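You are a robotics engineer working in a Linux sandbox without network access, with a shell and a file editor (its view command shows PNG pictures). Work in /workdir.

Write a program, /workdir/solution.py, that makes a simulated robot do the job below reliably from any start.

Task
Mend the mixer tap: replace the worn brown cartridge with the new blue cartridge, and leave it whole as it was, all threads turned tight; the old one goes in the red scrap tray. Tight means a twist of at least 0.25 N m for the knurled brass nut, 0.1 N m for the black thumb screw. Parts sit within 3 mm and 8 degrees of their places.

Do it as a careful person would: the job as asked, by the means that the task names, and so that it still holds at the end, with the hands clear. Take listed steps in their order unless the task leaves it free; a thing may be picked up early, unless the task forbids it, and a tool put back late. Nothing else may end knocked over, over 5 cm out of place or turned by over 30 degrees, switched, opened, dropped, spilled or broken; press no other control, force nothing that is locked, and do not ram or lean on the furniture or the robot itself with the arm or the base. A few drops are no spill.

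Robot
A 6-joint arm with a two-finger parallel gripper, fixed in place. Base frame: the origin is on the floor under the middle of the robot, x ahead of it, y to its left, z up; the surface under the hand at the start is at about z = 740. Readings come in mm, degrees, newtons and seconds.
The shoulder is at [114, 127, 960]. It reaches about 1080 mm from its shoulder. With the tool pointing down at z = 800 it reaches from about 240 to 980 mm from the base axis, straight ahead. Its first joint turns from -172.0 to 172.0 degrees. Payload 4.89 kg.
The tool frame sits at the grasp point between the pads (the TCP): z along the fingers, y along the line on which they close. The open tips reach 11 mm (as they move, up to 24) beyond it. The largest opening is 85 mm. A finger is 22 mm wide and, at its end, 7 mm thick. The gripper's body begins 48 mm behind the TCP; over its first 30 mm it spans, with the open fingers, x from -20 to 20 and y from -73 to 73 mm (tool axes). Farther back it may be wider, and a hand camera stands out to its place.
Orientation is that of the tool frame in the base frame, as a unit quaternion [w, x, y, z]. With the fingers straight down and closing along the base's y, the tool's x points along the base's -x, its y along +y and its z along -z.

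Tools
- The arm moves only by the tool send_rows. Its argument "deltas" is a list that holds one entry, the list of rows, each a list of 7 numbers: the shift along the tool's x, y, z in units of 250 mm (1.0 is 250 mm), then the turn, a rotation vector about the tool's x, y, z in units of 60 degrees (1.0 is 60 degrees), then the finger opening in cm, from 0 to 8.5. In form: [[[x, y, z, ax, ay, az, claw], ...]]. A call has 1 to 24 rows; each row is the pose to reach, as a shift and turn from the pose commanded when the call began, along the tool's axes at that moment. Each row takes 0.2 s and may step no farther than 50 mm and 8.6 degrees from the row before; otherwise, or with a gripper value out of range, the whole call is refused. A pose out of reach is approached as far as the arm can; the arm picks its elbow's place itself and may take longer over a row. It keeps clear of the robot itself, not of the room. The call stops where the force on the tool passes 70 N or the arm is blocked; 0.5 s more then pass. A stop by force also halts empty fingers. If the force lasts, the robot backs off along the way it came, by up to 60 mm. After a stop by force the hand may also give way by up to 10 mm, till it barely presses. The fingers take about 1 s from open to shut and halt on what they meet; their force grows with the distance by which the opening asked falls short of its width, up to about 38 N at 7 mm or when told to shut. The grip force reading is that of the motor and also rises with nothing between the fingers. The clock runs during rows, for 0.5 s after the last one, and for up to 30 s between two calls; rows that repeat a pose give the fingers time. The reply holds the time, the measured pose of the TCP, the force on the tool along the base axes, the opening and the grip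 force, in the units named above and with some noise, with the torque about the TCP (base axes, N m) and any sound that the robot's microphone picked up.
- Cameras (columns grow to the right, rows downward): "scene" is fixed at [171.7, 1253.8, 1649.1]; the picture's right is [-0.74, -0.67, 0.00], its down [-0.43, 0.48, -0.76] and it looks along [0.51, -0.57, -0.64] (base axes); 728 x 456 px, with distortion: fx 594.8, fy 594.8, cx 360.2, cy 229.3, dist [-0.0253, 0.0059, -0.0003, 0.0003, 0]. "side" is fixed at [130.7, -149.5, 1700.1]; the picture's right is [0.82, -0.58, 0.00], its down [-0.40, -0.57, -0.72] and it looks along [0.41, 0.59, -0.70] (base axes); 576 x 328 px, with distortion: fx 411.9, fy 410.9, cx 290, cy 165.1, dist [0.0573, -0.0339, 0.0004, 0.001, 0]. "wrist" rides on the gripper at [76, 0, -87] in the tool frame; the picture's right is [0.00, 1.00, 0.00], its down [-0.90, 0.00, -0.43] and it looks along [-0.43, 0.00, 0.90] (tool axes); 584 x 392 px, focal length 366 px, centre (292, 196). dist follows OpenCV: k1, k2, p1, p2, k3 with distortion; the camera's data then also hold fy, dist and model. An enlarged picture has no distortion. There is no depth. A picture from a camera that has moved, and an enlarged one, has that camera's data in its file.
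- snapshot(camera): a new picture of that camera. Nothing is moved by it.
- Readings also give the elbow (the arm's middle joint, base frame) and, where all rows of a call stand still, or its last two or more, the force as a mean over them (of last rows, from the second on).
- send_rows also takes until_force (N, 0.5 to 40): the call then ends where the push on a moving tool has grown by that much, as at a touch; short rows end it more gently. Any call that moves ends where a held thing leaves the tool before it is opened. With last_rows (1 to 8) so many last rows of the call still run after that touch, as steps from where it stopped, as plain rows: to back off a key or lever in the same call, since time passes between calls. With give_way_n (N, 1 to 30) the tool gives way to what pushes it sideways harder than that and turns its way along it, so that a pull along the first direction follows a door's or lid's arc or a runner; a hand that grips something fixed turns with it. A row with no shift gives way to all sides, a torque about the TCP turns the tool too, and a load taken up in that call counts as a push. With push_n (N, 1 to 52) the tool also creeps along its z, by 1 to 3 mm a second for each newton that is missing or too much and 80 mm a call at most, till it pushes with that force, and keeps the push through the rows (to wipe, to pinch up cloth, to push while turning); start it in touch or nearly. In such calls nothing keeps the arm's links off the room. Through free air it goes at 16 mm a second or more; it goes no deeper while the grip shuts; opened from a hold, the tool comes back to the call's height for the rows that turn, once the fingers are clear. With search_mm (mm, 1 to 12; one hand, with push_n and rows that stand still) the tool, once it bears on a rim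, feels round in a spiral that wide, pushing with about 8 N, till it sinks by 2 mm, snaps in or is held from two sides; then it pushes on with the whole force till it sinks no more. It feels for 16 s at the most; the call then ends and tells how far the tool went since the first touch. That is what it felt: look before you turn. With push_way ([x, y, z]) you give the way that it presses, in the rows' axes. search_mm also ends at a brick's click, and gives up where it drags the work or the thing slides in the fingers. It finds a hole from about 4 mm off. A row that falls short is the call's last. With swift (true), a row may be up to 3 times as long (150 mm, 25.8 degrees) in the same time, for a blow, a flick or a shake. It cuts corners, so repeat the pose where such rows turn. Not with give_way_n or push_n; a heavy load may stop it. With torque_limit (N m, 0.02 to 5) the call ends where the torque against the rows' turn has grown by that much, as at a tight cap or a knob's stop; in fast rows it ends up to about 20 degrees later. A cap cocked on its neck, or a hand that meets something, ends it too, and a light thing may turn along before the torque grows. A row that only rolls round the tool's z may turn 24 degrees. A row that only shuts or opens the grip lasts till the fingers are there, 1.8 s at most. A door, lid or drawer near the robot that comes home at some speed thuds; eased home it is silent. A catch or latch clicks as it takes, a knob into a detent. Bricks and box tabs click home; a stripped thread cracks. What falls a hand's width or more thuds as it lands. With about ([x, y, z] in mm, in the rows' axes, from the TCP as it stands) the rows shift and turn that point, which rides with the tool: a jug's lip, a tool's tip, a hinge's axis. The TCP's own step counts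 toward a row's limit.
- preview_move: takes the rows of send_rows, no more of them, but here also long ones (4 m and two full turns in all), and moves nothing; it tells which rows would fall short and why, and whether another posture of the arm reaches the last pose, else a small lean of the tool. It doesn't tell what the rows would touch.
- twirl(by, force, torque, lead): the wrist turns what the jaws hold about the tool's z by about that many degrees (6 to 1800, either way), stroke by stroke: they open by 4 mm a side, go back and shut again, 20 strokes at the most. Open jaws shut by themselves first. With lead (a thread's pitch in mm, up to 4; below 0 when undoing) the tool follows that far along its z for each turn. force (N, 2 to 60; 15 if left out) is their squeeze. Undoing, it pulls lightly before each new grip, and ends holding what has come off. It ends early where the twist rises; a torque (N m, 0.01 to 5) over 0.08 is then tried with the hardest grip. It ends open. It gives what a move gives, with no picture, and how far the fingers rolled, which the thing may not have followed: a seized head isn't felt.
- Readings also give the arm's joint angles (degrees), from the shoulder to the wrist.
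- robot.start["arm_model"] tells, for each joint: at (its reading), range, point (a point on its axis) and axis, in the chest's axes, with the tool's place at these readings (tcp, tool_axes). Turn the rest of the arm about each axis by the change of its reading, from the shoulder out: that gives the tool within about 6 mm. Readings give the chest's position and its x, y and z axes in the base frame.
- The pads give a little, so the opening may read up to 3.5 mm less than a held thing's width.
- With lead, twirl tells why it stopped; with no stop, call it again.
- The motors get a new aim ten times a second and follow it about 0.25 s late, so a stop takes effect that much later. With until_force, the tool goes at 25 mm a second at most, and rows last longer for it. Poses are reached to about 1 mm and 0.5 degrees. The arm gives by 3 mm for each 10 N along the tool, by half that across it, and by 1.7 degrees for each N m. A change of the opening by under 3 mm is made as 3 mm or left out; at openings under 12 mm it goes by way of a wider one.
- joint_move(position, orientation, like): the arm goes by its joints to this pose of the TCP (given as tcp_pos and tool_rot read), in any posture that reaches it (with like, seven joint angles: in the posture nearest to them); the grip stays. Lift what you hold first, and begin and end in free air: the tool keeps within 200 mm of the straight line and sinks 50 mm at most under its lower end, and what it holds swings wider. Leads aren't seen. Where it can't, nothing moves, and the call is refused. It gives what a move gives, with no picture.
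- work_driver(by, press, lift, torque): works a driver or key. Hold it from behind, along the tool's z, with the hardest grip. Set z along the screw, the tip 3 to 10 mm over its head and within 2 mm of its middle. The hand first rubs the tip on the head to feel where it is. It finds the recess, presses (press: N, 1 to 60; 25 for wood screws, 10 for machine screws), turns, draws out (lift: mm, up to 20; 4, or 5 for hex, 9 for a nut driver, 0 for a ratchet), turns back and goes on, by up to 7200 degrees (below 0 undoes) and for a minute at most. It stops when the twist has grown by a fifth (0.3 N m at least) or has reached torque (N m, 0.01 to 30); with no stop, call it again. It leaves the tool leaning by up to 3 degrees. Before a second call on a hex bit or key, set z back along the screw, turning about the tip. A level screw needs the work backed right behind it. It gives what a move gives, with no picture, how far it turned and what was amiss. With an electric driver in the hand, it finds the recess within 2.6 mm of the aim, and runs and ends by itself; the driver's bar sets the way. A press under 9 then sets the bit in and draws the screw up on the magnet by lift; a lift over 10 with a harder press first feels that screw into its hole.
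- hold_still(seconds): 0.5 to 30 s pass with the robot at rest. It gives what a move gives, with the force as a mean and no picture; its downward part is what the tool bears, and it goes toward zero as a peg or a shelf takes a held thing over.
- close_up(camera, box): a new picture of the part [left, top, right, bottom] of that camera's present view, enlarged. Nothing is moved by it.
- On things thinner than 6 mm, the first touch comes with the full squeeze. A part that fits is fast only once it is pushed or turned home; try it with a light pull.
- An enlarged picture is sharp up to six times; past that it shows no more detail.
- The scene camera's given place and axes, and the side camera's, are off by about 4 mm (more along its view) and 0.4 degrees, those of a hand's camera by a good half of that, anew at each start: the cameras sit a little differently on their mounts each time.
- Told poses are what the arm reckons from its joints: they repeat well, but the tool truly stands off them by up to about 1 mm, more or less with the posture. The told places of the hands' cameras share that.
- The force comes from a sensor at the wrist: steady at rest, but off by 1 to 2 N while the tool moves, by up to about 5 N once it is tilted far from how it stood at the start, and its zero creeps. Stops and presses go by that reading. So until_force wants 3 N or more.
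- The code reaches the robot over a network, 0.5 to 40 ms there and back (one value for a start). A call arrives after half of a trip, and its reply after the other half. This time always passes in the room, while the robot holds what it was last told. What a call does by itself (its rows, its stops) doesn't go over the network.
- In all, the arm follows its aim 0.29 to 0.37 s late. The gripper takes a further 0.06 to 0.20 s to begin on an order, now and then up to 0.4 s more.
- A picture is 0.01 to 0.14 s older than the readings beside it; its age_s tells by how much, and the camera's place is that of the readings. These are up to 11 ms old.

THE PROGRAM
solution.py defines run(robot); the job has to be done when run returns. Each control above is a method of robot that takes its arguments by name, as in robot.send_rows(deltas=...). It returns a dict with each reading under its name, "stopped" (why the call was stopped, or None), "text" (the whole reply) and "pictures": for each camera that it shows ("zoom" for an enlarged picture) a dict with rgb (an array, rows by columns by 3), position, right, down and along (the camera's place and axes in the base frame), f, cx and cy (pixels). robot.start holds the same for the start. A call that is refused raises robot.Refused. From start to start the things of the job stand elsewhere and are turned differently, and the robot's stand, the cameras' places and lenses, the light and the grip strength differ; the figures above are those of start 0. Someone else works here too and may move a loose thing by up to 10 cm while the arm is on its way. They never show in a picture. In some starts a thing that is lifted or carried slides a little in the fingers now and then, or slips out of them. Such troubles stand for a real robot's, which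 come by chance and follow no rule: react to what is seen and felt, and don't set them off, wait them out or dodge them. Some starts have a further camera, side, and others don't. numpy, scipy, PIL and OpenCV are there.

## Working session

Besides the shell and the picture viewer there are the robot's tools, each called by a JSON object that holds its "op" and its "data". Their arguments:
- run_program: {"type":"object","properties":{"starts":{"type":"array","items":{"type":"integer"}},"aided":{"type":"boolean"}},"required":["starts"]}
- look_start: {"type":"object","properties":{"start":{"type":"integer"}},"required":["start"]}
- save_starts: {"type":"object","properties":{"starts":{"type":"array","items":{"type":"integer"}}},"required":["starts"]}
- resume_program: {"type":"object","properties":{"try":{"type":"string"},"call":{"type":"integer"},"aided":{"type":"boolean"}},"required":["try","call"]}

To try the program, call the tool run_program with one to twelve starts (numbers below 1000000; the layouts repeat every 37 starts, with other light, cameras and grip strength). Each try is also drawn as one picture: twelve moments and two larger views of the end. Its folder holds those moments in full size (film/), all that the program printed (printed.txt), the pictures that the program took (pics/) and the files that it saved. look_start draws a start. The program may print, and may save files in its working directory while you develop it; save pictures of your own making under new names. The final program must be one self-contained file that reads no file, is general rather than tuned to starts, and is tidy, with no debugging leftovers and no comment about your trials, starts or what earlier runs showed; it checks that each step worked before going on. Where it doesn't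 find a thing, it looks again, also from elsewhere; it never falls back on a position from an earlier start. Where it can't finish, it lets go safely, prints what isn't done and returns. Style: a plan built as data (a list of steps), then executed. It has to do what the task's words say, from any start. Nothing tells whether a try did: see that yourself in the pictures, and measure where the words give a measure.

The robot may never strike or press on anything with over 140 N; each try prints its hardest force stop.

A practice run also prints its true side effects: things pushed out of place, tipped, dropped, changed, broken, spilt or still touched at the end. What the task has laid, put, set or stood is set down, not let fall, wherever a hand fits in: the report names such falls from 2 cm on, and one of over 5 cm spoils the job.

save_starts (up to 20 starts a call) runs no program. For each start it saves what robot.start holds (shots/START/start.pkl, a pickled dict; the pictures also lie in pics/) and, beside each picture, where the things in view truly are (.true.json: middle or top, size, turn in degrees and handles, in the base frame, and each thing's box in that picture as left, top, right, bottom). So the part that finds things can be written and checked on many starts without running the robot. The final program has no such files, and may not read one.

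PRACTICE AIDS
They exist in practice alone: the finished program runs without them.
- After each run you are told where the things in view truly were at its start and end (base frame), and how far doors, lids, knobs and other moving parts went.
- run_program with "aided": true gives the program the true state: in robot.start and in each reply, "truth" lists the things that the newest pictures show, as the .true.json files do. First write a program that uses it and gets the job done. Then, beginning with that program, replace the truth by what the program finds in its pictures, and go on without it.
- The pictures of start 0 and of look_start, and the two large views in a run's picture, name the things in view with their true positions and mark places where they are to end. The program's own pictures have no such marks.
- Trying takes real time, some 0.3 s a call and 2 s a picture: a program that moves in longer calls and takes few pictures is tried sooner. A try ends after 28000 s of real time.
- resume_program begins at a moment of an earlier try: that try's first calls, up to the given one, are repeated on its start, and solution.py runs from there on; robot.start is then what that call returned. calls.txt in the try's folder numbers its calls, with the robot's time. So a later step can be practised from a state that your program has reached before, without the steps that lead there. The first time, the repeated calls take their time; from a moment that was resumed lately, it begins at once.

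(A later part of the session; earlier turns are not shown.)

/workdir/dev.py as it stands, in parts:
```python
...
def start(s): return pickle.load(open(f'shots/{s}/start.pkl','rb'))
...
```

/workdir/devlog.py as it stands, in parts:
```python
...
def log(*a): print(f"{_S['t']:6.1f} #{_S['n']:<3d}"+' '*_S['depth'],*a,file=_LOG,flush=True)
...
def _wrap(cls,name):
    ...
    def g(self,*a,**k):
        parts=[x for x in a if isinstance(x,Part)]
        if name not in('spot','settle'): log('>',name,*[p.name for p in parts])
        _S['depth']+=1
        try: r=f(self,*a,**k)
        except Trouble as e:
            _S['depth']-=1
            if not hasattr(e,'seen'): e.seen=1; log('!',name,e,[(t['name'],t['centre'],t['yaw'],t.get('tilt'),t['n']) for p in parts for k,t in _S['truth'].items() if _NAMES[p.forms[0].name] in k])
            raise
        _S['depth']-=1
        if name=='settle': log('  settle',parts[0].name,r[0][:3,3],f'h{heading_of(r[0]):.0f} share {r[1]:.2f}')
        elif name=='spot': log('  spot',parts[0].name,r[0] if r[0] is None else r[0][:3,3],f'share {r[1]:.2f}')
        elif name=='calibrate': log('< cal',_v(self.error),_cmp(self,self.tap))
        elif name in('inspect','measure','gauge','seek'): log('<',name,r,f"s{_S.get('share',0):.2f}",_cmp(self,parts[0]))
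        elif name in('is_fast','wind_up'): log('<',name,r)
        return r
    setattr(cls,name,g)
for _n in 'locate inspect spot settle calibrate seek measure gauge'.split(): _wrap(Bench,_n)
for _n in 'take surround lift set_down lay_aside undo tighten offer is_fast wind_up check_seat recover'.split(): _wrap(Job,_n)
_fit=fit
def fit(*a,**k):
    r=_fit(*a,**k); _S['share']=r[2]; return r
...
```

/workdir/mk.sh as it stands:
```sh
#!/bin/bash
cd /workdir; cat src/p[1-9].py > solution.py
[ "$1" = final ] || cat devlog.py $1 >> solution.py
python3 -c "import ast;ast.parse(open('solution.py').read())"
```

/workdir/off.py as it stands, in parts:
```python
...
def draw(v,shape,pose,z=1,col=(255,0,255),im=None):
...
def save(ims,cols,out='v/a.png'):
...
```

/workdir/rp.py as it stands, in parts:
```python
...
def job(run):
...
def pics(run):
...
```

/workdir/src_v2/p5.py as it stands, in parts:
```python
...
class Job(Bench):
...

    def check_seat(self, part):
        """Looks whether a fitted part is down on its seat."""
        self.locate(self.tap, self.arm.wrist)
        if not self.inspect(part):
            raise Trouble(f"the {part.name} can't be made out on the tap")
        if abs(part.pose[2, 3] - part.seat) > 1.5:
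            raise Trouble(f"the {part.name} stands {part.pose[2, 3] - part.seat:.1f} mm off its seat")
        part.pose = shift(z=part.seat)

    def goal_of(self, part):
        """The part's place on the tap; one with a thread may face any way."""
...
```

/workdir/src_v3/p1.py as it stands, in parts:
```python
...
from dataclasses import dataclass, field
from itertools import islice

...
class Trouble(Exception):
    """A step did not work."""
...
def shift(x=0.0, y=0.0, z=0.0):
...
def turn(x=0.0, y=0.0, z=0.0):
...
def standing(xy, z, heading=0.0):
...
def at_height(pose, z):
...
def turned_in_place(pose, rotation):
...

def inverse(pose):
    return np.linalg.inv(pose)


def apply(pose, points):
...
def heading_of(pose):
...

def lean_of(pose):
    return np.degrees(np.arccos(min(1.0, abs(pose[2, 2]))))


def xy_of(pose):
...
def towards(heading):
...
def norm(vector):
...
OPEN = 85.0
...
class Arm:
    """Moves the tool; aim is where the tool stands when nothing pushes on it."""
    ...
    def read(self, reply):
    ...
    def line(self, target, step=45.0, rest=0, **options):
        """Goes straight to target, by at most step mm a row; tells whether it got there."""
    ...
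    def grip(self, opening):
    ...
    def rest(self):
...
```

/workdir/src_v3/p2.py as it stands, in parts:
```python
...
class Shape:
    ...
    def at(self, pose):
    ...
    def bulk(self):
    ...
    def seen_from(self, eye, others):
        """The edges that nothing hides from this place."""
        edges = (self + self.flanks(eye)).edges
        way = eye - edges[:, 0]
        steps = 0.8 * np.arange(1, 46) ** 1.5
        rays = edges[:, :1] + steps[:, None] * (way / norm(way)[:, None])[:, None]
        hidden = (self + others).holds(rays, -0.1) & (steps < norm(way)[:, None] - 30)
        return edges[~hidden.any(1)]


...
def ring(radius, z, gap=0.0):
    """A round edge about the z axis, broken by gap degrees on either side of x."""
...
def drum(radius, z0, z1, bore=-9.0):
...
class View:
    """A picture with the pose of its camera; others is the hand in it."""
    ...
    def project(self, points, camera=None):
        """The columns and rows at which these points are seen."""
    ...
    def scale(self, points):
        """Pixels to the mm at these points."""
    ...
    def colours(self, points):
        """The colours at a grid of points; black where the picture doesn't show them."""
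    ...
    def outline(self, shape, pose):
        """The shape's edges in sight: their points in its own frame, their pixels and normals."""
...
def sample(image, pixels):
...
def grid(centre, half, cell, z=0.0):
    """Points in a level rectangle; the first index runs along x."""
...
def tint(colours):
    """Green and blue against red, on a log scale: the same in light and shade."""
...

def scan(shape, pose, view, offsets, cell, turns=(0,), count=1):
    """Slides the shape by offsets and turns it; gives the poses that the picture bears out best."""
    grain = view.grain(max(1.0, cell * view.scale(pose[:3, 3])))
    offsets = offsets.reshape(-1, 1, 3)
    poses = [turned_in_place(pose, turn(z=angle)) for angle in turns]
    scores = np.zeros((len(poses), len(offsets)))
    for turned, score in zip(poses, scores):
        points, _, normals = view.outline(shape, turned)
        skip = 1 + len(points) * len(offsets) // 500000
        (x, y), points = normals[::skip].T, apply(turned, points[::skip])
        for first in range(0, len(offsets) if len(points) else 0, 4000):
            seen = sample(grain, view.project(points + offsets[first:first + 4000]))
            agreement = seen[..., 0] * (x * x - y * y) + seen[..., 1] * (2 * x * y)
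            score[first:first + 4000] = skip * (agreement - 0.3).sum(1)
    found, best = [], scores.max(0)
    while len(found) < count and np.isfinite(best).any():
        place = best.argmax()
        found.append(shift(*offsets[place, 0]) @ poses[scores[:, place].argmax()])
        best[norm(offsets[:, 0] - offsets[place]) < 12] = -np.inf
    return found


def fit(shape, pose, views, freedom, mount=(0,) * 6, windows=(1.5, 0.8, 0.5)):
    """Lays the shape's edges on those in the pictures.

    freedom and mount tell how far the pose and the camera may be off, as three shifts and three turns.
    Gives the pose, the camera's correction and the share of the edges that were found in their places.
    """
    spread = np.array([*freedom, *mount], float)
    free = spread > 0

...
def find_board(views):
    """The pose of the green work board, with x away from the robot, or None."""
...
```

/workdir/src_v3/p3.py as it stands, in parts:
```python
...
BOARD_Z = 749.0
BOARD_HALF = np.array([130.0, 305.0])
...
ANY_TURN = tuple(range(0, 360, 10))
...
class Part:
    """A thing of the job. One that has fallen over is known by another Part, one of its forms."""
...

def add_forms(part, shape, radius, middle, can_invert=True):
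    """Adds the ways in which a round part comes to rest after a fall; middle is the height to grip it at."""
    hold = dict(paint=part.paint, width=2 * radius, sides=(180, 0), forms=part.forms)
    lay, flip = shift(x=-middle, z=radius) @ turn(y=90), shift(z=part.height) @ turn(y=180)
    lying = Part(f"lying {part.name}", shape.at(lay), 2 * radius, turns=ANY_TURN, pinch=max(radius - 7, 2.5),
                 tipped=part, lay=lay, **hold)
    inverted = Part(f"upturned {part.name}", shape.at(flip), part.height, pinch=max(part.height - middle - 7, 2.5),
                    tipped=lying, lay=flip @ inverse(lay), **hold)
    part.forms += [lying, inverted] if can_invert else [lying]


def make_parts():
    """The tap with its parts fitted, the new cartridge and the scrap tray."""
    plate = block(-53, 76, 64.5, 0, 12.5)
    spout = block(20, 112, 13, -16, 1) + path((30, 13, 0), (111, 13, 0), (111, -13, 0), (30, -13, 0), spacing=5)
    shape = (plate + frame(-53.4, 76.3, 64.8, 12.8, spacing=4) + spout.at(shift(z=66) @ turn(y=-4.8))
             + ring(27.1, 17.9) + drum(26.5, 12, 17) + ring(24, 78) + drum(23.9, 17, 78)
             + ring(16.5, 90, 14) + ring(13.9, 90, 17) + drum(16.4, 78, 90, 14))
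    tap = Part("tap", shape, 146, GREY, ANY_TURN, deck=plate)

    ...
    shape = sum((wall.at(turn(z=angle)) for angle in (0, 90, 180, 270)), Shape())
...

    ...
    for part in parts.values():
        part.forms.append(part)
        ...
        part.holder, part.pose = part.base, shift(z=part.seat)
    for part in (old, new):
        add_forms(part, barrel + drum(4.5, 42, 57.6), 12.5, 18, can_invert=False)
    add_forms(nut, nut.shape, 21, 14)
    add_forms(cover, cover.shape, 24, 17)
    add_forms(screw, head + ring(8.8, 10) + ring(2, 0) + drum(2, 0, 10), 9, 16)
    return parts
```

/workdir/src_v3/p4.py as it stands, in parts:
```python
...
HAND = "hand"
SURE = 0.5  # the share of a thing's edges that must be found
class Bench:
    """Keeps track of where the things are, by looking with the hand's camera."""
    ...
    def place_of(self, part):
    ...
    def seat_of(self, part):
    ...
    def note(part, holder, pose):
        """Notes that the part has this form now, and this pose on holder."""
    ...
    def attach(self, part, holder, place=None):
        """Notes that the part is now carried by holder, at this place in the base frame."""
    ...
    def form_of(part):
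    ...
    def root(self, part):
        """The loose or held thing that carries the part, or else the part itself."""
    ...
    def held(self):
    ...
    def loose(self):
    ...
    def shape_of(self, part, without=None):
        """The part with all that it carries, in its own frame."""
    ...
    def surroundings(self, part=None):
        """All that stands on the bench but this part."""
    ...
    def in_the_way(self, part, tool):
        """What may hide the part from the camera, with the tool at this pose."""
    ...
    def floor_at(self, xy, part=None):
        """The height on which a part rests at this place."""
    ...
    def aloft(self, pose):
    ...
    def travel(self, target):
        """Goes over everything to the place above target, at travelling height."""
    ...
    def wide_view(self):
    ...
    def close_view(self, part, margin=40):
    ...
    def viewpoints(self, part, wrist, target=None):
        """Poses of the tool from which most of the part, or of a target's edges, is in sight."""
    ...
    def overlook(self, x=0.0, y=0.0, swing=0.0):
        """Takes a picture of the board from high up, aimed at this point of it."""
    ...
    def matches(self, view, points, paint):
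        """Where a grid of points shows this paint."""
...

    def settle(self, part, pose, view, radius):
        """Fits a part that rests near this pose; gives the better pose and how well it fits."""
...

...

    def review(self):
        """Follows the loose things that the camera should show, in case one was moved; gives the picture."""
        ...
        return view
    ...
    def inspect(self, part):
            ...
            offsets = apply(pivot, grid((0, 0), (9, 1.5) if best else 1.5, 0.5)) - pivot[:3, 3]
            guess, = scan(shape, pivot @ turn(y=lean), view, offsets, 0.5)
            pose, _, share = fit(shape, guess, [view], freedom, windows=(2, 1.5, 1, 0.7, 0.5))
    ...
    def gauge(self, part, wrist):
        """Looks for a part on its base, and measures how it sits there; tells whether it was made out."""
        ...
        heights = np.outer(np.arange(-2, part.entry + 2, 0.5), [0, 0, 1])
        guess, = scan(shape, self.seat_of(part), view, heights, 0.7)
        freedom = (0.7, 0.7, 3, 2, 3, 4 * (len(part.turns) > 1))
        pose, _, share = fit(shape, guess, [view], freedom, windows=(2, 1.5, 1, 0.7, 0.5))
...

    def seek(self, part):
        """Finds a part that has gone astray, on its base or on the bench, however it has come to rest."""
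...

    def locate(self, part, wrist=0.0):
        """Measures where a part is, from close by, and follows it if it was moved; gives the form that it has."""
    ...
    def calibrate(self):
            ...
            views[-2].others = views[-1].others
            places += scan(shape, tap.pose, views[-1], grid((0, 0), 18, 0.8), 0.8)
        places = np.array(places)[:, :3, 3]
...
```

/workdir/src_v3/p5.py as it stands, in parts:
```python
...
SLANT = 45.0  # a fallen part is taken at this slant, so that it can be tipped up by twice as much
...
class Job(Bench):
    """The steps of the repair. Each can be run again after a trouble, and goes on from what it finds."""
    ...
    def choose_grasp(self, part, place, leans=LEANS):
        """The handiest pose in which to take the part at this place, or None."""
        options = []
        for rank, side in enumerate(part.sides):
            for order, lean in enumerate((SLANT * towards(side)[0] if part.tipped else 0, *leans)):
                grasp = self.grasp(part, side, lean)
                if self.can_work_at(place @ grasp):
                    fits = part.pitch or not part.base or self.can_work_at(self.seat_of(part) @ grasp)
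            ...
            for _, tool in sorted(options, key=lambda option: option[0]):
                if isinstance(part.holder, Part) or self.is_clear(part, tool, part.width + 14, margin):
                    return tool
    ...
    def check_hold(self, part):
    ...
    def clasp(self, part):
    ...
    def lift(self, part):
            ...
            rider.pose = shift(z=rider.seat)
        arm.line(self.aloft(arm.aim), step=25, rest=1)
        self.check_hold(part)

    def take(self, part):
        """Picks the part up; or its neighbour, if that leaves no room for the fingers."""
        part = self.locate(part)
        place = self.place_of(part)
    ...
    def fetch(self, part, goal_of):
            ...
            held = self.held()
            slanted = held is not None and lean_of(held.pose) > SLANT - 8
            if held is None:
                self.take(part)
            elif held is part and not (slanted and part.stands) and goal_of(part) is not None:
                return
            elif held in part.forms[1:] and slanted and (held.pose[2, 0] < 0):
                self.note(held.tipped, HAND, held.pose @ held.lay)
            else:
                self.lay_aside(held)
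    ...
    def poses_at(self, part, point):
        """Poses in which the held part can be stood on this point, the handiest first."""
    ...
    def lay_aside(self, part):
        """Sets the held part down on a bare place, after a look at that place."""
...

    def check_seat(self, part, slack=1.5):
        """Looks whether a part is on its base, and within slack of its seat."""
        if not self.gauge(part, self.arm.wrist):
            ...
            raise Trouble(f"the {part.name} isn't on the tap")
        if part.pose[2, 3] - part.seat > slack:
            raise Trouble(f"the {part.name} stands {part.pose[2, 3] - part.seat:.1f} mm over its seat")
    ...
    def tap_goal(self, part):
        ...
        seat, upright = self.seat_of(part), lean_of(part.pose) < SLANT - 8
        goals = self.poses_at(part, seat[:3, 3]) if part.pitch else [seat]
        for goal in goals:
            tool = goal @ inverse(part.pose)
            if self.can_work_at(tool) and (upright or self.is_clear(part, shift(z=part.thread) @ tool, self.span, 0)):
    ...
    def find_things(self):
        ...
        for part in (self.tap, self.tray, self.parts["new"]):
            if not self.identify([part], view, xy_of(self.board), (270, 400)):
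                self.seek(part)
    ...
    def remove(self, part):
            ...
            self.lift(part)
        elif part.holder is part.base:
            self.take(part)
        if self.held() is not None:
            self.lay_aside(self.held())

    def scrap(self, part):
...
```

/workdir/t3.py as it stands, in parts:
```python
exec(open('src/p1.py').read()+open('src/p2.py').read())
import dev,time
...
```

```bash
cd /workdir && python3 - <<'E'
def sub(f,*pairs):
    s=open(f).read()
    for a,b in zip(pairs[::2],pairs[1::2]):
        assert s.count(a)==1,(f,s.count(a),a)
        s=s.replace(a,b)
    open(f,'w').write(s)
sub('src/p1.py','''def inverse(pose):''','''def turnings(pose, angles):
    return [turned_in_place(pose, turn(z=angle)) for angle in angles]


def inverse(pose):''',
'''def lean_of(pose):''','''def rise_of(pose):
    """How steeply the pose's x points up."""
    return np.degrees(np.arcsin(np.clip(pose[2, 0], -1.0, 1.0)))


def lean_of(pose):''')
s=open('src/p2.py').read()
a=s.index('def scan('); b=s.index('def fit(')
s=s[:a]+'''def scan(shape, poses, views, offsets, cell, count=1):
    """Slides the shape from each pose by the offsets; gives the places that the pictures bear out best."""
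    offsets = offsets.reshape(-1, 1, 3)
    scores = np.zeros((len(poses), len(offsets)))
    for view in views:
        grain = view.grain(max(1.0, cell * view.scale(poses[0][:3, 3])))
        for pose, score in zip(poses, scores):
            points, _, normals = view.outline(shape, pose)
            skip = 1 + len(points) * scores.size * len(views) // 20000000
            (x, y), points = normals[::skip].T, apply(pose, points[::skip])
            for first in range(0, len(offsets) if len(points) else 0, 4000):
                seen = sample(grain, view.project(points + offsets[first:first + 4000]))
                agreement = seen[..., 0] * (x * x - y * y) + seen[..., 1] * (2 * x * y)
                score[first:first + 4000] += skip * (agreement - 0.3).sum(1)
    found, best = [], scores.max(0)
    while len(found) < count and np.isfinite(best).any():
        place = best.argmax()
        found.append(shift(*offsets[place, 0]) @ poses[scores[:, place].argmax()])
        best[norm(offsets[:, 0] - offsets[place]) < 4 * cell] = -np.inf
    return found


'''+s[b:]
s=s.replace("steps = 0.8 * np.arange(1, 46) ** 1.5","steps = np.cumsum(np.minimum(0.8 + 0.4 * np.arange(64), 4.2))")
open('src/p2.py','w').write(s)

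s=open('src/p3.py').read()
a=s.index('def add_forms('); b=s.index('def make_parts(')
s=s[:a]+'''def add_forms(part, shape, radius, middle, can_invert=False):
    """Adds the ways in which a round part comes to rest after a fall; middle is the height to grip it at."""
    hold = dict(paint=part.paint, width=2 * radius, sides=(180, 0), entry=part.entry, forms=part.forms)
    lay, flip = shift(x=-middle, z=radius) @ turn(y=90), shift(z=part.height) @ turn(y=180)
    part.forms.append(Part(f"fallen {part.name}", shape.at(lay), 2 * radius, turns=ANY_TURN,
                           pinch=max(radius - 7, 2.5), tipped=part, lay=lay, **hold))
    if can_invert:
        part.forms.append(Part(f"upturned {part.name}", shape.at(flip), part.height,
                               pinch=middle - 5, tipped=part.forms[1], lay=flip @ inverse(lay), **hold))


'''+s[b:]
a=s.index('    for part in (old, new):\n        add_forms')
s=s[:a]+'''    for part in (old, new):
        add_forms(part, barrel + drum(4.5, 42, 57.6), 12.5, 18)
    add_forms(nut, nut.shape, 21, 10, can_invert=True)
    add_forms(cover, cover.shape, 24, 13, can_invert=True)
    add_forms(screw, head + ring(8.8, 10) + ring(2, 0) + drum(2, 0, 10), 9, 13)
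    return parts
'''
open('src/p3.py','w').write(s)

s=open('src/p4.py').read()
a=s.index('    def settle('); b=s.index('    def review(')
s=s[:a]+'''    def has_paint(self, part, pose, view):
        inside = apply(pose, 0.85 * view.outline(self.shape_of(part), pose)[0])
        return len(inside) > 0 and self.matches(view, inside[None], part.paint).mean() > 0.15

    def settle(self, part, pose, view, radius):
        """Fits a part that rests near this pose; gives the better pose and how well it fits."""
        shape, cell = self.shape_of(part), max(0.6, 1.5 / view.scale(pose[:3, 3]))
        turns = (0, -4, 4, -8, 8) if len(part.turns) > 1 else (0,)
        pose, = scan(shape, turnings(pose, turns), [view], grid((0, 0), radius, cell), cell)
        if part.keyed and cell < 0.7:
            pose, = scan(shape, turnings(pose, range(0, 360, 5)), [view], grid((0, 0), 0.9, 0.3), 0.3)
        level, freedom = shift(*pose[:3, 3]), (3, 3, 0, 0, 0, 5 * (len(turns) > 1))
        better, _, share = fit(shape.at(inverse(level) @ pose), level, [view], freedom, windows=(2 * cell, cell, 0.5))
        pose = better @ inverse(level) @ pose
        return pose, share * self.has_paint(part, pose, view)

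    def spot(self, part, view, centre, half):
        """Searches a picture for a loose part, within half of centre; gives its pose and how well it fits."""
        view.others = self.in_the_way(part, self.arm.pose)
        points = grid(centre, half, 3.0, BOARD_Z + 0.6 * min(part.height, 45))
        likely = cv2.blur(self.matches(view, points, part.paint).astype(np.float32), (11, 11)) > 0.15
        for other in self.loose():
            if other not in (part, self.tray):
                likely &= norm(points[..., :2] - xy_of(other.pose)) > (30 if other is self.tap else 20)
        if not likely.any():
            return None, 0.0
        middle = points[likely].mean(0)
        heading = heading_of(self.board) + 180 if part.pose is None else heading_of(part.pose)
        pose = standing(middle, self.floor_at(centre, part) if np.max(half) < 50 else BOARD_Z, heading) @ part.rest
        guesses = scan(self.shape_of(part), turnings(pose, part.turns), [view], points[likely] - middle, 3.0, count=4)
        guesses = [at_height(guess, self.floor_at(xy_of(guess), part) + part.rest[2, 3]) for guess in guesses]
        return max((self.settle(part, guess, view, 9) for guess in guesses), key=lambda found: found[1])

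    def identify(self, part, view, centre, half):
        """Searches a picture for an upright part and notes its place; tells whether it is there."""
        pose, share = self.spot(part, view, centre, half)
        self.note(part, None, pose if share > SURE else None)
        return share > SURE

    def triangulate(self, part, views, middle):
        """Fits a round part about this point, at any slant; gives the pose of its fallen form and how well it fits."""
        form = part.forms[1]
        centred = form.lay @ shift(z=part.height / 2) @ turn(y=-90)
        shape = form.shape.at(inverse(centred))
        poses = [shift(*middle) @ turn(z=heading) @ turn(y=-rise) for rise in range(-90, 91, 15)
                 for heading in np.linspace(0, 360, 1 + int(24 * towards(rise)[0]), endpoint=False)]
        cube = np.stack([grid((0, 0), 21, 3.0, z) for z in range(-15, 16, 3)])
        fits = [fit(shape, guess, views, (4, 4, 4, 0, 15, 15), windows=(4, 3, 2, 1.5, 1, 0.7))
                for guess in scan(shape, poses, views, cube, 3.0, count=3)]
        pose, _, share = max(fits, key=lambda found: found[2])
        pose = shift(*pose[:3, 3]) @ turn(z=heading_of(pose)) @ turn(y=-rise_of(pose)) @ inverse(centred)
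        return pose, share * any(self.has_paint(form, pose, view) for view in views)

'''+s[b:]
a=s.index('    def seek('); b=s.index('    def locate(')
s=s[:a]+'''    def survey(self, part, middle, holder=None):
        """Looks from three sides for a round part about this point, and notes how it rests; tells whether it's there."""
        self.note(part, None, None)
        views = []
        for tool in islice(self.viewpoints(None, 0, ring(15, 15).at(shift(*middle))), 3):
            self.travel(tool)
            views.append(self.wide_view())
            views[-1].others = self.in_the_way(None, self.arm.pose)
        pose, share = self.triangulate(part, views, middle) if views else (None, 0.0)
        if share > SURE:
            form, upright = part.forms[1], pose @ part.forms[1].lay
            if rise_of(pose) > 84 and holder is None:
                form, pose = part, standing(xy_of(upright), self.floor_at(xy_of(upright)))
            elif rise_of(pose) < -SLANT and len(part.forms) > 2:
                form, pose = part.forms[2], pose @ inverse(part.forms[2].lay)
            self.attach(form, holder, pose)
        return share > SURE

    def seek_on_tap(self, part):
        """Looks for a part on its base, where it may also have lodged askew."""
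        if part.base is None or self.root(part.base) is not self.tap:
            return False
        return (self.gauge(part, 0) or self.gauge(part, 120) or len(part.forms) > 1
                and self.survey(part, apply(self.seat_of(part), [0, 0, part.height / 2 + 12]), self.tap))

    def seek_on_bench(self, part, *place):
        """Looks over the bench for a part, from above this point of the board, and then from close by."""
        self.note(part, None, None)
        view = self.overlook(*place)
        found = [(*self.spot(form, view, xy_of(self.board), (330, 480)), form) for form in part.forms]
        pose, share, form = max(found, key=lambda each: each[1])
        if share < SURE / 2:
            return False
        if len(part.forms) > 1:
            return self.survey(part, apply(pose, [0, 0, form.height / 2]))
        self.note(part, None, pose)
        self.travel(next(self.viewpoints(part, 0), self.arm.aim))
        return self.identify(part, self.close_view(part, 110), xy_of(pose), 36)

    def seek(self, part):
        """Finds a part that has gone astray, on the tap or on the bench, however it has come to rest."""
        form, part = self.form_of(part), part.forms[0]
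        last = xy_of(self.board if form is None else self.place_of(form))
        x, y, _ = apply(inverse(self.board), [*last, 0])
        places = (x, y, 0), (x, y + 80, 70), (x, y - 80, -70), (-100, 200, 0), (-100, -200, 0)
        looks = [partial(self.seek_on_bench, part, *place) for place in places]
        at_tap = self.tap.pose is not None and norm(last - xy_of(self.tap.pose)) < 40
        looks.insert(0 if at_tap else 2, partial(self.seek_on_tap, part))
        if not any(look() for look in looks):
            self.note(part, None, None)
            raise Trouble(f"the {part.name} is nowhere to be seen")

'''+s[b:]
open('src/p4.py','w').write(s)
sub('src/p4.py','guess, = scan(shape, pivot @ turn(y=lean), view, offsets, 0.5)','guess, = scan(shape, [pivot @ turn(y=lean)], [view], offsets, 0.5)',
'''        guess, = scan(shape, self.seat_of(part), view, heights, 0.7)
''','''        turns = range(-30, 31, 6) if len(part.turns) > 1 else (0,)
        guess, = scan(shape, turnings(self.seat_of(part), turns), [view], heights, 0.7)
''',
'scan(shape, tap.pose, views[-1], grid((0, 0), 18, 0.8), 0.8)','scan(shape, [tap.pose], views[-1:], grid((0, 0), 18, 0.8), 0.8)')
sub('src/p1.py','from itertools import islice','from functools import partial\nfrom itertools import islice')
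sub('src/p5.py','''            for order, lean in enumerate((SLANT * towards(side)[0] if part.tipped else 0, *leans)):
                grasp = self.grasp(part, side, lean)
''','''            for order, lean in enumerate((first, *np.add(leans, rise))):
                grasp = self.grasp(part, side, lean * towards(side)[0] if part.tipped else lean)
''','''        options = []
        for rank''','''        rise = rise_of(place) if part.tipped else 0.0
        first, options = max(SLANT, rise) if part.tipped else 0.0, []
        for rank''',
'if isinstance(part.holder, Part) or self.is_clear','if part.base and part.holder is part.base or self.is_clear',
'''        arm.line(self.aloft(arm.aim), step=25, rest=1)
        self.check_hold(part)

''','''        arm.line(self.aloft(arm.aim), step=25, rest=1)
        self.check_hold(part)
        if part.tipped and rise_of(part.pose) < 8 - SLANT:
            self.note(part.tipped, HAND, part.pose @ part.lay)

''',
'''            slanted = held is not None and lean_of(held.pose) > SLANT - 8
''','',
'''            elif held is part and not (slanted and part.stands) and goal_of(part) is not None:
                return
            elif held in part.forms[1:] and slanted and (held.pose[2, 0] < 0):
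                self.note(held.tipped, HAND, held.pose @ held.lay)
''','''            elif held is part and goal_of(part) is not None:
                return
''',
'''        goals = self.poses_at(part, seat[:3, 3]) if part.pitch else [seat]
        for goal in goals:
''','''        if part.stands and not (upright and abs(self.span - part.width) < 2):
            return None
        for goal in self.poses_at(part, seat[:3, 3]) if part.pitch else [seat]:
''',
'def check_seat(self, part, slack=1.5):\n        """Looks whether a part is on its base, and within slack of its seat."""','def check_seat(self, part):\n        """Looks whether a part is down on its seat."""',
'part.seat > slack:','part.seat > 2.2:',
'self.identify([part], view, xy_of(self.board), (270, 400))','self.identify(part, view, xy_of(self.board), (270, 400))',
'''        elif part.holder is part.base:
            self.take(part)
        if self.held() is not None:
            self.lay_aside(self.held())
''','''        elif self.held() is None and self.root(self.locate(part)) is self.tap:
            self.take(part)
        if self.held() is not None:
            self.lay_aside(self.held())
''')
E
cat > e.py <<'E'
exec(open('rp.py').read())
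run='runs/022_start9'; P=pics(run); j,L=job(run)
j.board=find_board([View(q) for n,q in j.robot.start['pictures'].items() if n!='wrist'])
v=view(P[4]); j.green=np.median(tint(v.colours(apply(j.board, grid((0, 0), BOARD_HALF - 20, 8)))), (0, 1))
j.tap.pose=standing((775.6,456.8),749,-140.3)
for k in 'old nut cover lever screw'.split(): j.note(j.parts[k],None,None)
V=[view(P[n],20,j.error) for n in (154,159)]
for v in V: v.others=(v.others+j.surroundings()).bulk()
p=j.parts['old']; t0=time.time()
pose,share=j.triangulate(p,V,apply(j.seat_of(p),[0,0,41])); print(time.time()-t0,share,rise_of(pose),apply(pose@p.forms[1].lay,(0,0,29)))
save([draw(v,p.forms[1].shape,pose,2)[200:700,300:900] for v in V],2)
E
python3 e.py
```

```text
5.792539596557617 0.6135135135135135 54.44141284629694 [781.88 469.74 866.03]
```

View /workdir/v/a.png

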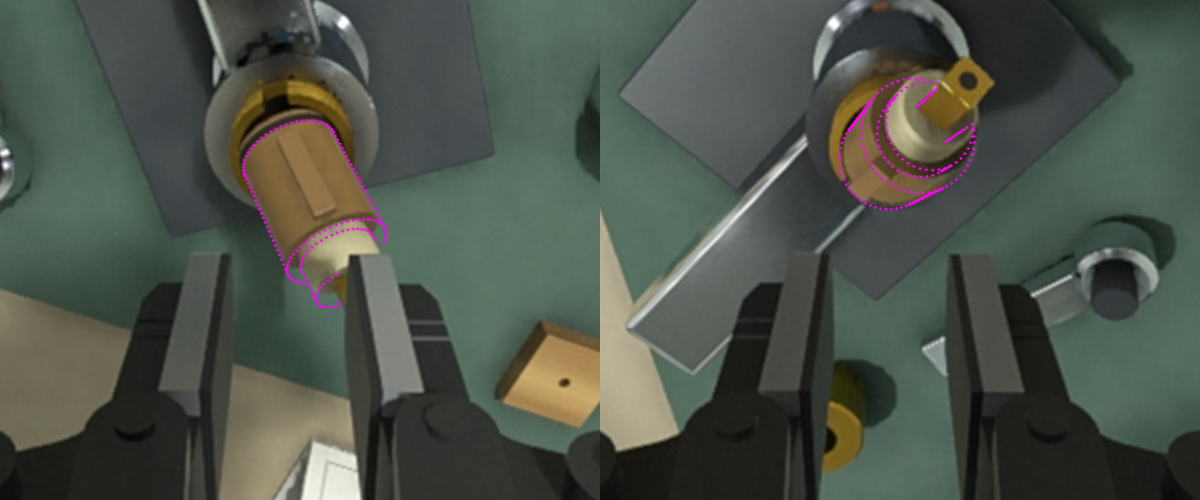

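```bash
cd /workdir && cat > sub.py <<'E'
def sub(f,*pairs):
    s=open(f).read()
    for a,b in zip(pairs[::2],pairs[1::2]):
        assert s.count(a)==1,(f,s.count(a),a)
        s=s.replace(a,b)
    open(f,'w').write(s)
def between(f,a,b,new):
    s=open(f).read(); i=s.index(a); j=s.index(b,i+1); open(f,'w').write(s[:i]+new+s[j:])
E
python3 - <<'E'
from sub import *
sub('src/p4.py','''        fits = [fit(shape, guess, views, (4, 4, 4, 0, 15, 15), windows=(4, 3, 2, 1.5, 1, 0.7))
                for guess in scan(shape, poses, views, cube, 3.0, count=3)]
''','''        fits = []
        for rough in scan(shape, poses, views, cube, 3.0, count=3):
            near = [rough @ turn(*angles) for angles in grid((0, 0), 7, 7.0).reshape(-1, 3)[:, ::-1]]
            for guess in scan(shape, near, views, cube / 2, 1.5, count=2):
                fits.append(fit(shape, guess, views, (4, 4, 4, 0, 10, 10), windows=(2, 1.5, 1, 0.7)))
''','''        self.note(part, None, None)
        views = []
        for tool in islice(self.viewpoints(None, 0, ring(15, 15).at(shift(*middle))), 3):''','''        self.note(part, None, None)
        self.arm.grip(OPEN)
        views = []
        for tool in islice(self.viewpoints(None, 0, ring(20, 20).at(shift(*middle))), 3):''')
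E
python3 e.py
```

```text
7.539002180099487 0.8865435356200527 50.066778972972465 [783.51 469.52 858.6 ]
```

```bash
cd /workdir && cat > inject.py <<'E'


# ======== development: forced drops and torque probes
_INJ=dict(p=0.07,most=2,torque=True,salt=0,only=None)
_J={}
_init=Job.__init__
def _init2(self,robot):
    _init(self,robot); _J['job']=self; _J['n']=0; _J['done']=set()
    _J['rng']=np.random.default_rng(int(abs(sum(robot.start['tcp_pos']))*10)+_INJ['salt'])
Job.__init__=_init2
_send=Arm.send
def _send2(self,steps,**options):
    job=_J.get('job'); held=job and job.held()
    moving=norm(np.array(steps[-1])[:3])>15 or norm(np.array(steps[-1])[3:])>30
    if held and moving and not options and self.opening==0 and _J['n']<_INJ['most'] and held.forms[0].name not in _J['done'] and (not _INJ['only'] or held.forms[0].name in _INJ['only']) and _J['rng'].random()<_INJ['p']:
        _J['n']+=1; _J['done'].add(held.forms[0].name); k=int(_J['rng'].integers(0,max(1,len(steps)-2)))
        steps=list(steps[:k+4])[:22]; steps+=[steps[-1]]*2
        rows=[[*map(float,np.divide(s,[250]*3+[60]*3)),0.0 if i<k else min(8.5,(self.gap+12)/10)] for i,s in enumerate(steps)]
        log('DROP',held.name,k,len(steps)); self.read(self.robot.send_rows(deltas=[rows])); self.aim=self.pose.copy(); self.grip(0)
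        raise Trouble(f'forced drop of the {held.name}')
    return _send(self,steps,**options)
Arm.send=_send2
def _probe(job,part,tag):
    arm=job.arm; arm.grip(part.width+10); arm.rest(); zero=arm.twist; job.clasp(part); T=[]
    if arm.wrist<-140: return
    for _ in range(14):
        _stroke(job,part,-1.5); T.append(round(zero-arm.twist,2))
    log('BREAK',tag,part.name,max(T),T)
_stroke=Job.stroke; _drive=Job.drive
def _stroke2(self,part,angle,**o):
    if _INJ['torque'] and angle<0 and ('u',part.name) not in _J['done']:
        _J['done'].add(('u',part.name)); w=self.arm.wrist; _probe(self,part,'start'); angle+=w-self.arm.wrist
    return _stroke(self,part,angle,**o)
def _drive2(self,part):
    r=_drive(self,part)
    if r and _INJ['torque'] and ('t',part.name) not in _J['done']:
        _J['done'].add(('t',part.name)); _probe(self,part,'end'); return False
    return r
Job.stroke=_stroke2; Job.drive=_drive2
E
python3 - <<'E'
from sub import *
sub('devlog.py',"for _n in 'locate inspect spot settle calibrate seek measure gauge'.split()","for _n in 'locate inspect spot settle calibrate seek measure gauge survey'.split()",
"elif name in('inspect','measure','gauge','seek')","elif name in('inspect','measure','gauge','seek','survey')",
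"_fit=fit\n","""_tri=Bench.triangulate
def _tri2(self,part,views,middle):
    r=_tri(self,part,views,middle); log('  triangulate',len(views),middle,r[0][:3,3],f'h{heading_of(r[0]):.0f} rise{rise_of(r[0]):.0f} share {r[1]:.2f}'); return r
Bench.triangulate=_tri2
_fit=fit
""")
E
cat > tr.sh <<'E'
#!/bin/bash
# troubles of a batch
for d in $(ls -d runs/$1*); do echo "== $d $(tail -1 $d/printed.txt | cut -c1-60)"; grep -h "DROP\|BREAK\| ! \|< seek\|triangulate\|Traceback\|Error" $d/log.txt | sed 's/  */ /g; s/; the commanded pose is now the measured one//' | cut -c1-${2:-170} | head -${3:-14}; done
E
chmod +x tr.sh; ./mk.sh inject.py; echo ok
```

```text
ok
```

{"op": "run_program", "data": {"starts": [20,21,23,24,25,26,27,29,31,33], "aided": true}}

```text
start 20: the program ran to its end; ended at 470 s after 303 calls; force stops 0; side effects: none; picture: runs/023_start20/film.png
truly, at the start (base frame, mm): mixer tap middle [804.0, 418.0, 794.0], turned -87.0 degrees; blue cartridge middle [795.0, 271.0, 778.0], turned -63.0 degrees; tap lever middle [798.0, 418.0, 879.0], turned -87.0 degrees; chrome cover middle [834.0, 420.0, 845.0], turned -87.0 degrees; black thumb screw middle [834.0, 420.0, 884.0], turned -87.0 degrees; scrap top [777.0, 119.0, 753.0], turned 41.0 degrees
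truly, at the end (base frame, mm): mixer tap middle [804.0, 419.0, 794.0], turned -87.0 degrees; blue cartridge middle [816.0, 516.0, 762.0], turned 98.0 degrees; tap lever middle [794.0, 532.0, 757.0], turned -60.0 degrees; knurled brass nut middle [874.0, 191.0, 763.0], turned -29.0 degrees; chrome cover middle [903.0, 296.0, 767.0], turned -91.0 degrees; black thumb screw middle [823.0, 549.0, 772.0], turned 149.0 degrees; worn brown cartridge middle [777.0, 121.0, 782.0], turned -178.0 degrees; scrap top [777.0, 120.0, 753.0], turned 41.0 degrees; green work board middle [847.0, 348.0, 754.0], turned -90.0 degrees; red scrap tray middle [777.0, 120.0, 760.0], turned 41.0 degrees
Could not put in the new cartridge: forced drop of the new cartridge.
Could not put in the new cartridge: the hand can't get at the fallen new cartridge.
Could not put in the new cartridge: the hand can't get at the fallen new cartridge.
Could not put in the new cartridge: the hand can't get at the fallen new cartridge.
Could not put in the new cartridge: the hand can't get at the fallen new cartridge.
Not done: put in the new cartridge; screw the nut on tight; press on the cover; put on the lever; turn the thumb screw tight; see that the worn cartridge is still in the tray; take the hand clear.

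start 21: the program ran to its end; ended at 338 s after 208 calls; force stops 0; side effects: none; picture: runs/023_start21/film.png
truly, at the start (base frame, mm): mixer tap middle [778.0, 476.0, 794.0], turned -96.0 degrees; blue cartridge middle [854.0, 316.0, 778.0], turned 127.0 degrees; tap lever middle [772.0, 477.0, 879.0], turned -96.0 degrees; chrome cover middle [808.0, 473.0, 845.0], turned -96.0 degrees; black thumb screw middle [808.0, 473.0, 884.0], turned -96.0 degrees; scrap top [773.0, 149.0, 753.0], turned -159.0 degrees; red scrap tray middle [773.0, 149.0, 760.0], turned -159.0 degrees
truly, at the end (base frame, mm): mixer tap middle [778.0, 476.0, 794.0], turned -96.0 degrees; blue cartridge middle [854.0, 316.0, 778.0], turned 127.0 degrees; tap lever middle [762.0, 591.0, 757.0], turned -60.0 degrees; knurled brass nut middle [808.0, 473.0, 842.0], turned -96.0 degrees; chrome cover middle [993.0, 199.0, 764.0], turned -30.0 degrees; black thumb screw middle [790.0, 607.0, 772.0], turned 150.0 degrees; worn brown cartridge middle [807.0, 473.0, 850.0], turned -96.0 degrees; scrap top [773.0, 149.0, 753.0], turned -159.0 degrees; green work board middle [825.0, 379.0, 754.0], turned -88.0 degrees; red scrap tray middle [773.0, 149.0, 760.0], turned -159.0 degrees
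Could not take off the cover: forced drop of the cover.
Could not take off the cover: the cover isn't between the fingers.
Could not take off the cover: the cover isn't between the fingers.
Could not take off the cover: the cover isn't between the fingers.
Could not take off the cover: the cover isn't between the fingers.
Not done: take off the cover; take off the nut; put the worn cartridge in the scrap tray; put in the new cartridge; screw the nut on tight; press on the cover; put on the lever; turn the thumb screw tight; see that the worn cartridge is still in the tray; take the hand clear.

start 23: the program ran to its end; ended at 656 s after 441 calls; force stops 0; side effects: none; picture: runs/023_start23/film.png
truly, at the start (base frame, mm): mixer tap middle [624.0, 503.0, 794.0], turned -82.0 degrees; blue cartridge middle [731.0, 343.0, 778.0], turned -49.0 degrees; tap lever middle [618.0, 502.0, 879.0], turned -82.0 degrees; chrome cover middle [654.0, 507.0, 845.0], turned -82.0 degrees; black thumb screw middle [654.0, 507.0, 884.0], turned -82.0 degrees; scrap top [628.0, 196.0, 753.0], turned -30.0 degrees
truly, at the end (base frame, mm): mixer tap middle [625.0, 499.0, 794.0], turned -72.0 degrees; blue cartridge middle [652.0, 508.0, 850.0], turned -72.0 degrees; tap lever middle [611.0, 616.0, 757.0], turned -60.0 degrees; knurled brass nut middle [654.0, 509.0, 842.0], turned 0.0 degrees; chrome cover middle [767.0, 601.0, 767.0], turned -79.0 degrees; black thumb screw middle [639.0, 633.0, 772.0], turned 148.0 degrees; worn brown cartridge middle [632.0, 196.0, 782.0], turned -180.0 degrees; scrap top [628.0, 196.0, 753.0], turned -30.0 degrees; green work board middle [680.0, 422.0, 754.0], turned -85.0 degrees; red scrap tray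 middle [628.0, 196.0, 760.0], turned -30.0 degrees
Could not take off the nut: forced drop of the nut.
Could not press on the cover: forced drop of the cover.
Could not press on the cover: the cover isn't between the fingers.
Could not press on the cover: the cover isn't between the fingers.
Could not press on the cover: the cover isn't between the fingers.
Could not press on the cover: the cover isn't between the fingers.
Not done: press on the cover; put on the lever; turn the thumb screw tight; see that the worn cartridge is still in the tray; take the hand clear.

start 24: the program ran to its end; ended at 956 s after 595 calls; force stops 0; side effects: none; picture: runs/023_start24/film.png
truly, at the start (base frame, mm): mixer tap middle [672.0, 402.0, 794.0], turned -104.0 degrees; blue cartridge middle [694.0, 229.0, 778.0], turned -8.0 degrees; tap lever middle [667.0, 403.0, 879.0], turned -104.0 degrees; chrome cover middle [702.0, 394.0, 845.0], turned -104.0 degrees; black thumb screw middle [702.0, 394.0, 884.0], turned -104.0 degrees; scrap top [675.0, 71.0, 753.0], turned -91.0 degrees; red scrap tray middle [675.0, 71.0, 760.0], turned -91.0 degrees
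truly, at the end (base frame, mm): mixer tap middle [673.0, 401.0, 794.0], turned -104.0 degrees; blue cartridge middle [701.0, 394.0, 850.0], turned -103.0 degrees; tap lever middle [667.0, 402.0, 879.0], turned -103.0 degrees; chrome cover middle [703.0, 394.0, 845.0], turned 76.0 degrees; black thumb screw middle [703.0, 394.0, 884.0], turned 107.0 degrees; worn brown cartridge middle [675.0, 73.0, 782.0], turned -180.0 degrees; scrap top [675.0, 71.0, 753.0], turned -91.0 degrees; green work board middle [724.0, 315.0, 754.0], turned -91.0 degrees; red scrap tray middle [675.0, 71.0, 760.0], turned -91.0 degrees
Could not put in the new cartridge: forced drop of the new cartridge.
Could not put in the new cartridge: the arm was stopped in row 4: the held thing left the tool; the commanded pose is now the measured one.
Could not press on the cover: forced drop of the cover.
The tap is mended.

start 25: the program ran to its end; ended at 567 s after 341 calls; force stops 0; side effects: none; picture: runs/023_start25/film.png
truly, at the start (base frame, mm): mixer tap middle [703.0, 503.0, 794.0], turned -105.0 degrees; blue cartridge middle [763.0, 350.0, 778.0], turned -96.0 degrees; tap lever middle [697.0, 505.0, 879.0], turned -105.0 degrees; chrome cover middle [732.0, 495.0, 845.0], turned -105.0 degrees; black thumb screw middle [732.0, 495.0, 884.0], turned -105.0 degrees; scrap top [707.0, 242.0, 753.0], turned -90.0 degrees; red scrap tray middle [707.0, 242.0, 760.0], turned -90.0 degrees
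truly, at the end (base frame, mm): mixer tap middle [703.0, 503.0, 794.0], turned -105.0 degrees; blue cartridge middle [731.0, 496.0, 850.0], turned -105.0 degrees; tap lever middle [727.0, 614.0, 757.0], turned -93.0 degrees; knurled brass nut middle [780.0, 481.0, 777.0], turned -46.0 degrees; chrome cover middle [675.0, 389.0, 767.0], turned -90.0 degrees; black thumb screw middle [760.0, 613.0, 772.0], turned 116.0 degrees; worn brown cartridge middle [707.0, 244.0, 782.0], turned -180.0 degrees; scrap top [707.0, 242.0, 753.0], turned -90.0 degrees; green work board middle [753.0, 487.0, 754.0], turned -90.0 degrees; red scrap tray middle [707.0, 242.0, 760.0], turned -90.0 degrees
Could not screw the nut on tight: the arm was stopped in row 8: the held thing left the tool; the commanded pose is now the measured one.
Could not screw the nut on tight: forced drop of the nut.
Could not screw the nut on tight: the nut is no longer where it was.
Could not screw the nut on tight: the nut is no longer where it was.
Could not screw the nut on tight: the nut is no longer where it was.
Not done: screw the nut on tight; press on the cover; put on the lever; turn the thumb screw tight; see that the worn cartridge is still in the tray; take the hand clear.

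start 26: the program ran to its end; ended at 600 s after 371 calls; force stops 0; side effects: none; picture: runs/023_start26/film.png
truly, at the start (base frame, mm): mixer tap middle [756.0, 424.0, 794.0], turned -77.0 degrees; blue cartridge middle [825.0, 305.0, 778.0], turned 170.0 degrees; tap lever middle [750.0, 422.0, 879.0], turned -77.0 degrees; chrome cover middle [786.0, 430.0, 845.0], turned -77.0 degrees; black thumb screw middle [786.0, 430.0, 884.0], turned -77.0 degrees; scrap top [733.0, 165.0, 753.0], turned -14.0 degrees; red scrap tray middle [733.0, 165.0, 760.0], turned -14.0 degrees
truly, at the end (base frame, mm): mixer tap middle [756.0, 424.0, 794.0], turned -77.0 degrees; blue cartridge middle [830.0, 579.0, 761.0], turned 36.0 degrees; tap lever middle [755.0, 518.0, 757.0], turned -79.0 degrees; knurled brass nut middle [727.0, 636.0, 763.0], turned -5.0 degrees; chrome cover middle [721.0, 291.0, 767.0], turned -90.0 degrees; black thumb screw middle [1074.0, 326.0, 749.0], turned 120.0 degrees; worn brown cartridge middle [733.0, 167.0, 782.0], turned -178.0 degrees; scrap top [733.0, 165.0, 753.0], turned -14.0 degrees; green work board middle [772.0, 389.0, 754.0], turned -91.0 degrees; red scrap tray middle [733.0, 165.0, 760.0], turned -14.0 degrees
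Could not put in the new cartridge: forced drop of the new cartridge.
Could not put in the new cartridge: forced drop of the lever.
Could not put in the new cartridge: the hand can't get at the fallen new cartridge.
Could not put in the new cartridge: the hand can't get at the fallen new cartridge.
Could not put in the new cartridge: the hand can't get at the fallen new cartridge.
Not done: put in the new cartridge; screw the nut on tight; press on the cover; put on the lever; turn the thumb screw tight; see that the worn cartridge is still in the tray; take the hand clear.

start 27: the program ran to its end; ended at 681 s after 421 calls; force stops 0; side effects: none; picture: runs/023_start27/film.png
truly, at the start (base frame, mm): mixer tap middle [722.0, 519.0, 794.0], turned -78.0 degrees; blue cartridge middle [776.0, 394.0, 778.0], turned 30.0 degrees; tap lever middle [716.0, 518.0, 879.0], turned -78.0 degrees; chrome cover middle [752.0, 525.0, 845.0], turned -78.0 degrees; black thumb screw middle [752.0, 525.0, 884.0], turned -78.0 degrees; scrap top [720.0, 203.0, 753.0], turned -92.0 degrees
truly, at the end (base frame, mm): mixer tap middle [722.0, 519.0, 794.0], turned -78.0 degrees; blue cartridge middle [837.0, 383.0, 761.0], turned -26.0 degrees; tap lever middle [723.0, 638.0, 757.0], turned -60.0 degrees; knurled brass nut middle [844.0, 325.0, 763.0], turned -30.0 degrees; chrome cover middle [724.0, 314.0, 767.0], turned -90.0 degrees; black thumb screw middle [751.0, 654.0, 772.0], turned 150.0 degrees; worn brown cartridge middle [723.0, 192.0, 782.0], turned 180.0 degrees; scrap top [720.0, 204.0, 753.0], turned -92.0 degrees; green work board middle [774.0, 447.0, 754.0], turned -92.0 degrees; red scrap tray middle [720.0, 204.0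, 760.0], turned -92.0 degrees
Could not take off the nut: forced drop of the nut.
Could not put in the new cartridge: forced drop of the new cartridge.
Could not put in the new cartridge: the fallen new cartridge is no longer where it was.
Could not put in the new cartridge: the fallen new cartridge is no longer where it was.
Could not put in the new cartridge: the fallen new cartridge is no longer where it was.
Could not put in the new cartridge: the arm was stopped in row 7: the held thing left the tool; the commanded pose is now the measured one.
Not done: put in the new cartridge; screw the nut on tight; press on the cover; put on the lever; turn the thumb screw tight; see that the worn cartridge is still in the tray; take the hand clear.

start 29: the program ran to its end; ended at 320 s after 177 calls; force stops 0; side effects: none; picture: runs/023_start29/film.png
truly, at the start (base frame, mm): mixer tap middle [804.0, 381.0, 794.0], turned -119.0 degrees; blue cartridge middle [790.0, 185.0, 778.0], turned -88.0 degrees; tap lever middle [799.0, 384.0, 879.0], turned -119.0 degrees; chrome cover middle [831.0, 366.0, 845.0], turned -119.0 degrees; black thumb screw middle [831.0, 366.0, 884.0], turned -119.0 degrees; scrap top [799.0, 107.0, 753.0], turned -88.0 degrees
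truly, at the end (base frame, mm): mixer tap middle [804.0, 381.0, 794.0], turned -119.0 degrees; blue cartridge middle [790.0, 185.0, 778.0], turned -88.0 degrees; tap lever middle [838.0, 298.0, 769.0], turned 97.0 degrees; knurled brass nut middle [831.0, 366.0, 842.0], turned -119.0 degrees; chrome cover middle [831.0, 366.0, 845.0], turned -119.0 degrees; black thumb screw middle [783.0, 276.0, 758.0], turned 158.0 degrees; worn brown cartridge middle [830.0, 367.0, 850.0], turned -118.0 degrees; scrap top [799.0, 107.0, 753.0], turned -88.0 degrees; green work board middle [836.0, 354.0, 754.0], turned -88.0 degrees; red scrap tray middle [799.0, 107.0, 760.0], turned -88.0 degrees
Could not take off the lever, with the screw in it: forced drop of the lever.
Could not take off the lever, with the screw in it: the lever is nowhere to be seen.
Could not take off the lever, with the screw in it: the lever isn't between the fingers.
Could not take off the lever, with the screw in it: the lever isn't between the fingers.
Could not take off the lever, with the screw in it: the lever isn't between the fingers.
Not done: take off the lever, with the screw in it; take off the cover; take off the nut; put the worn cartridge in the scrap tray; put in the new cartridge; screw the nut on tight; press on the cover; put on the lever; turn the thumb screw tight; see that the worn cartridge is still in the tray; take the hand clear.

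start 31: the program ran to its end; ended at 819 s after 559 calls; force stops 0; side effects: none; picture: runs/023_start31/film.png
truly, at the start (base frame, mm): mixer tap middle [823.0, 395.0, 794.0], turned -63.0 degrees; blue cartridge middle [862.0, 179.0, 778.0], turned -77.0 degrees; tap lever middle [818.0, 392.0, 879.0], turned -63.0 degrees; chrome cover middle [850.0, 409.0, 845.0], turned -63.0 degrees; black thumb screw middle [850.0, 409.0, 884.0], turned -63.0 degrees; scrap top [819.0, 98.0, 753.0], turned -89.0 degrees
truly, at the end (base frame, mm): mixer tap middle [823.0, 394.0, 794.0], turned -63.0 degrees; blue cartridge middle [849.0, 407.0, 850.0], turned -61.0 degrees; tap lever middle [818.0, 390.0, 879.0], turned -61.0 degrees; chrome cover middle [850.0, 408.0, 845.0], turned -179.0 degrees; black thumb screw middle [850.0, 408.0, 884.0], turned 145.0 degrees; worn brown cartridge middle [819.0, 99.0, 782.0], turned -180.0 degrees; scrap top [819.0, 98.0, 753.0], turned -89.0 degrees; green work board middle [860.0, 344.0, 754.0], turned -89.0 degrees; red scrap tray middle [819.0, 98.0, 760.0], turned -89.0 degrees
Could not put the worn cartridge in the scrap tray: forced drop of the worn cartridge.
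Could not press on the cover: forced drop of the cover.
The tap is mended.

start 33: the program ran to its end; ended at 573 s after 387 calls; force stops 0; side effects: none; picture: runs/023_start33/film.png
truly, at the start (base frame, mm): mixer tap middle [791.0, 369.0, 794.0], turned -91.0 degrees; blue cartridge middle [758.0, 255.0, 778.0], turned -89.0 degrees; tap lever middle [784.0, 369.0, 879.0], turned -91.0 degrees; chrome cover middle [821.0, 368.0, 845.0], turned -91.0 degrees; black thumb screw middle [821.0, 368.0, 884.0], turned -91.0 degrees; scrap top [761.0, 156.0, 753.0], turned 58.0 degrees
truly, at the end (base frame, mm): mixer tap middle [791.0, 369.0, 794.0], turned -91.0 degrees; blue cartridge middle [820.0, 369.0, 850.0], turned -91.0 degrees; tap lever middle [773.0, 495.0, 757.0], turned -91.0 degrees; knurled brass nut middle [821.0, 368.0, 842.0], turned -11.0 degrees; chrome cover middle [855.0, 323.0, 781.0], turned 158.0 degrees; black thumb screw middle [806.0, 494.0, 772.0], turned 118.0 degrees; worn brown cartridge middle [765.0, 154.0, 782.0], turned 180.0 degrees; scrap top [761.0, 156.0, 753.0], turned 58.0 degrees; green work board middle [802.0, 391.0, 754.0], turned -89.0 degrees; red scrap tray middle [761.0, 156.0, 760.0], turned 58.0 degrees
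Could not take off the cover: forced drop of the cover.
Could not press on the cover: the hand can't get at the upturned cover.
Could not press on the cover: the hand can't get at the upturned cover.
Could not press on the cover: the hand can't get at the upturned cover.
Could not press on the cover: the hand can't get at the upturned cover.
Could not press on the cover: the hand can't get at the upturned cover.
Not done: press on the cover; put on the lever; turn the thumb screw tight; see that the worn cartridge is still in the tray; take the hand clear.
```

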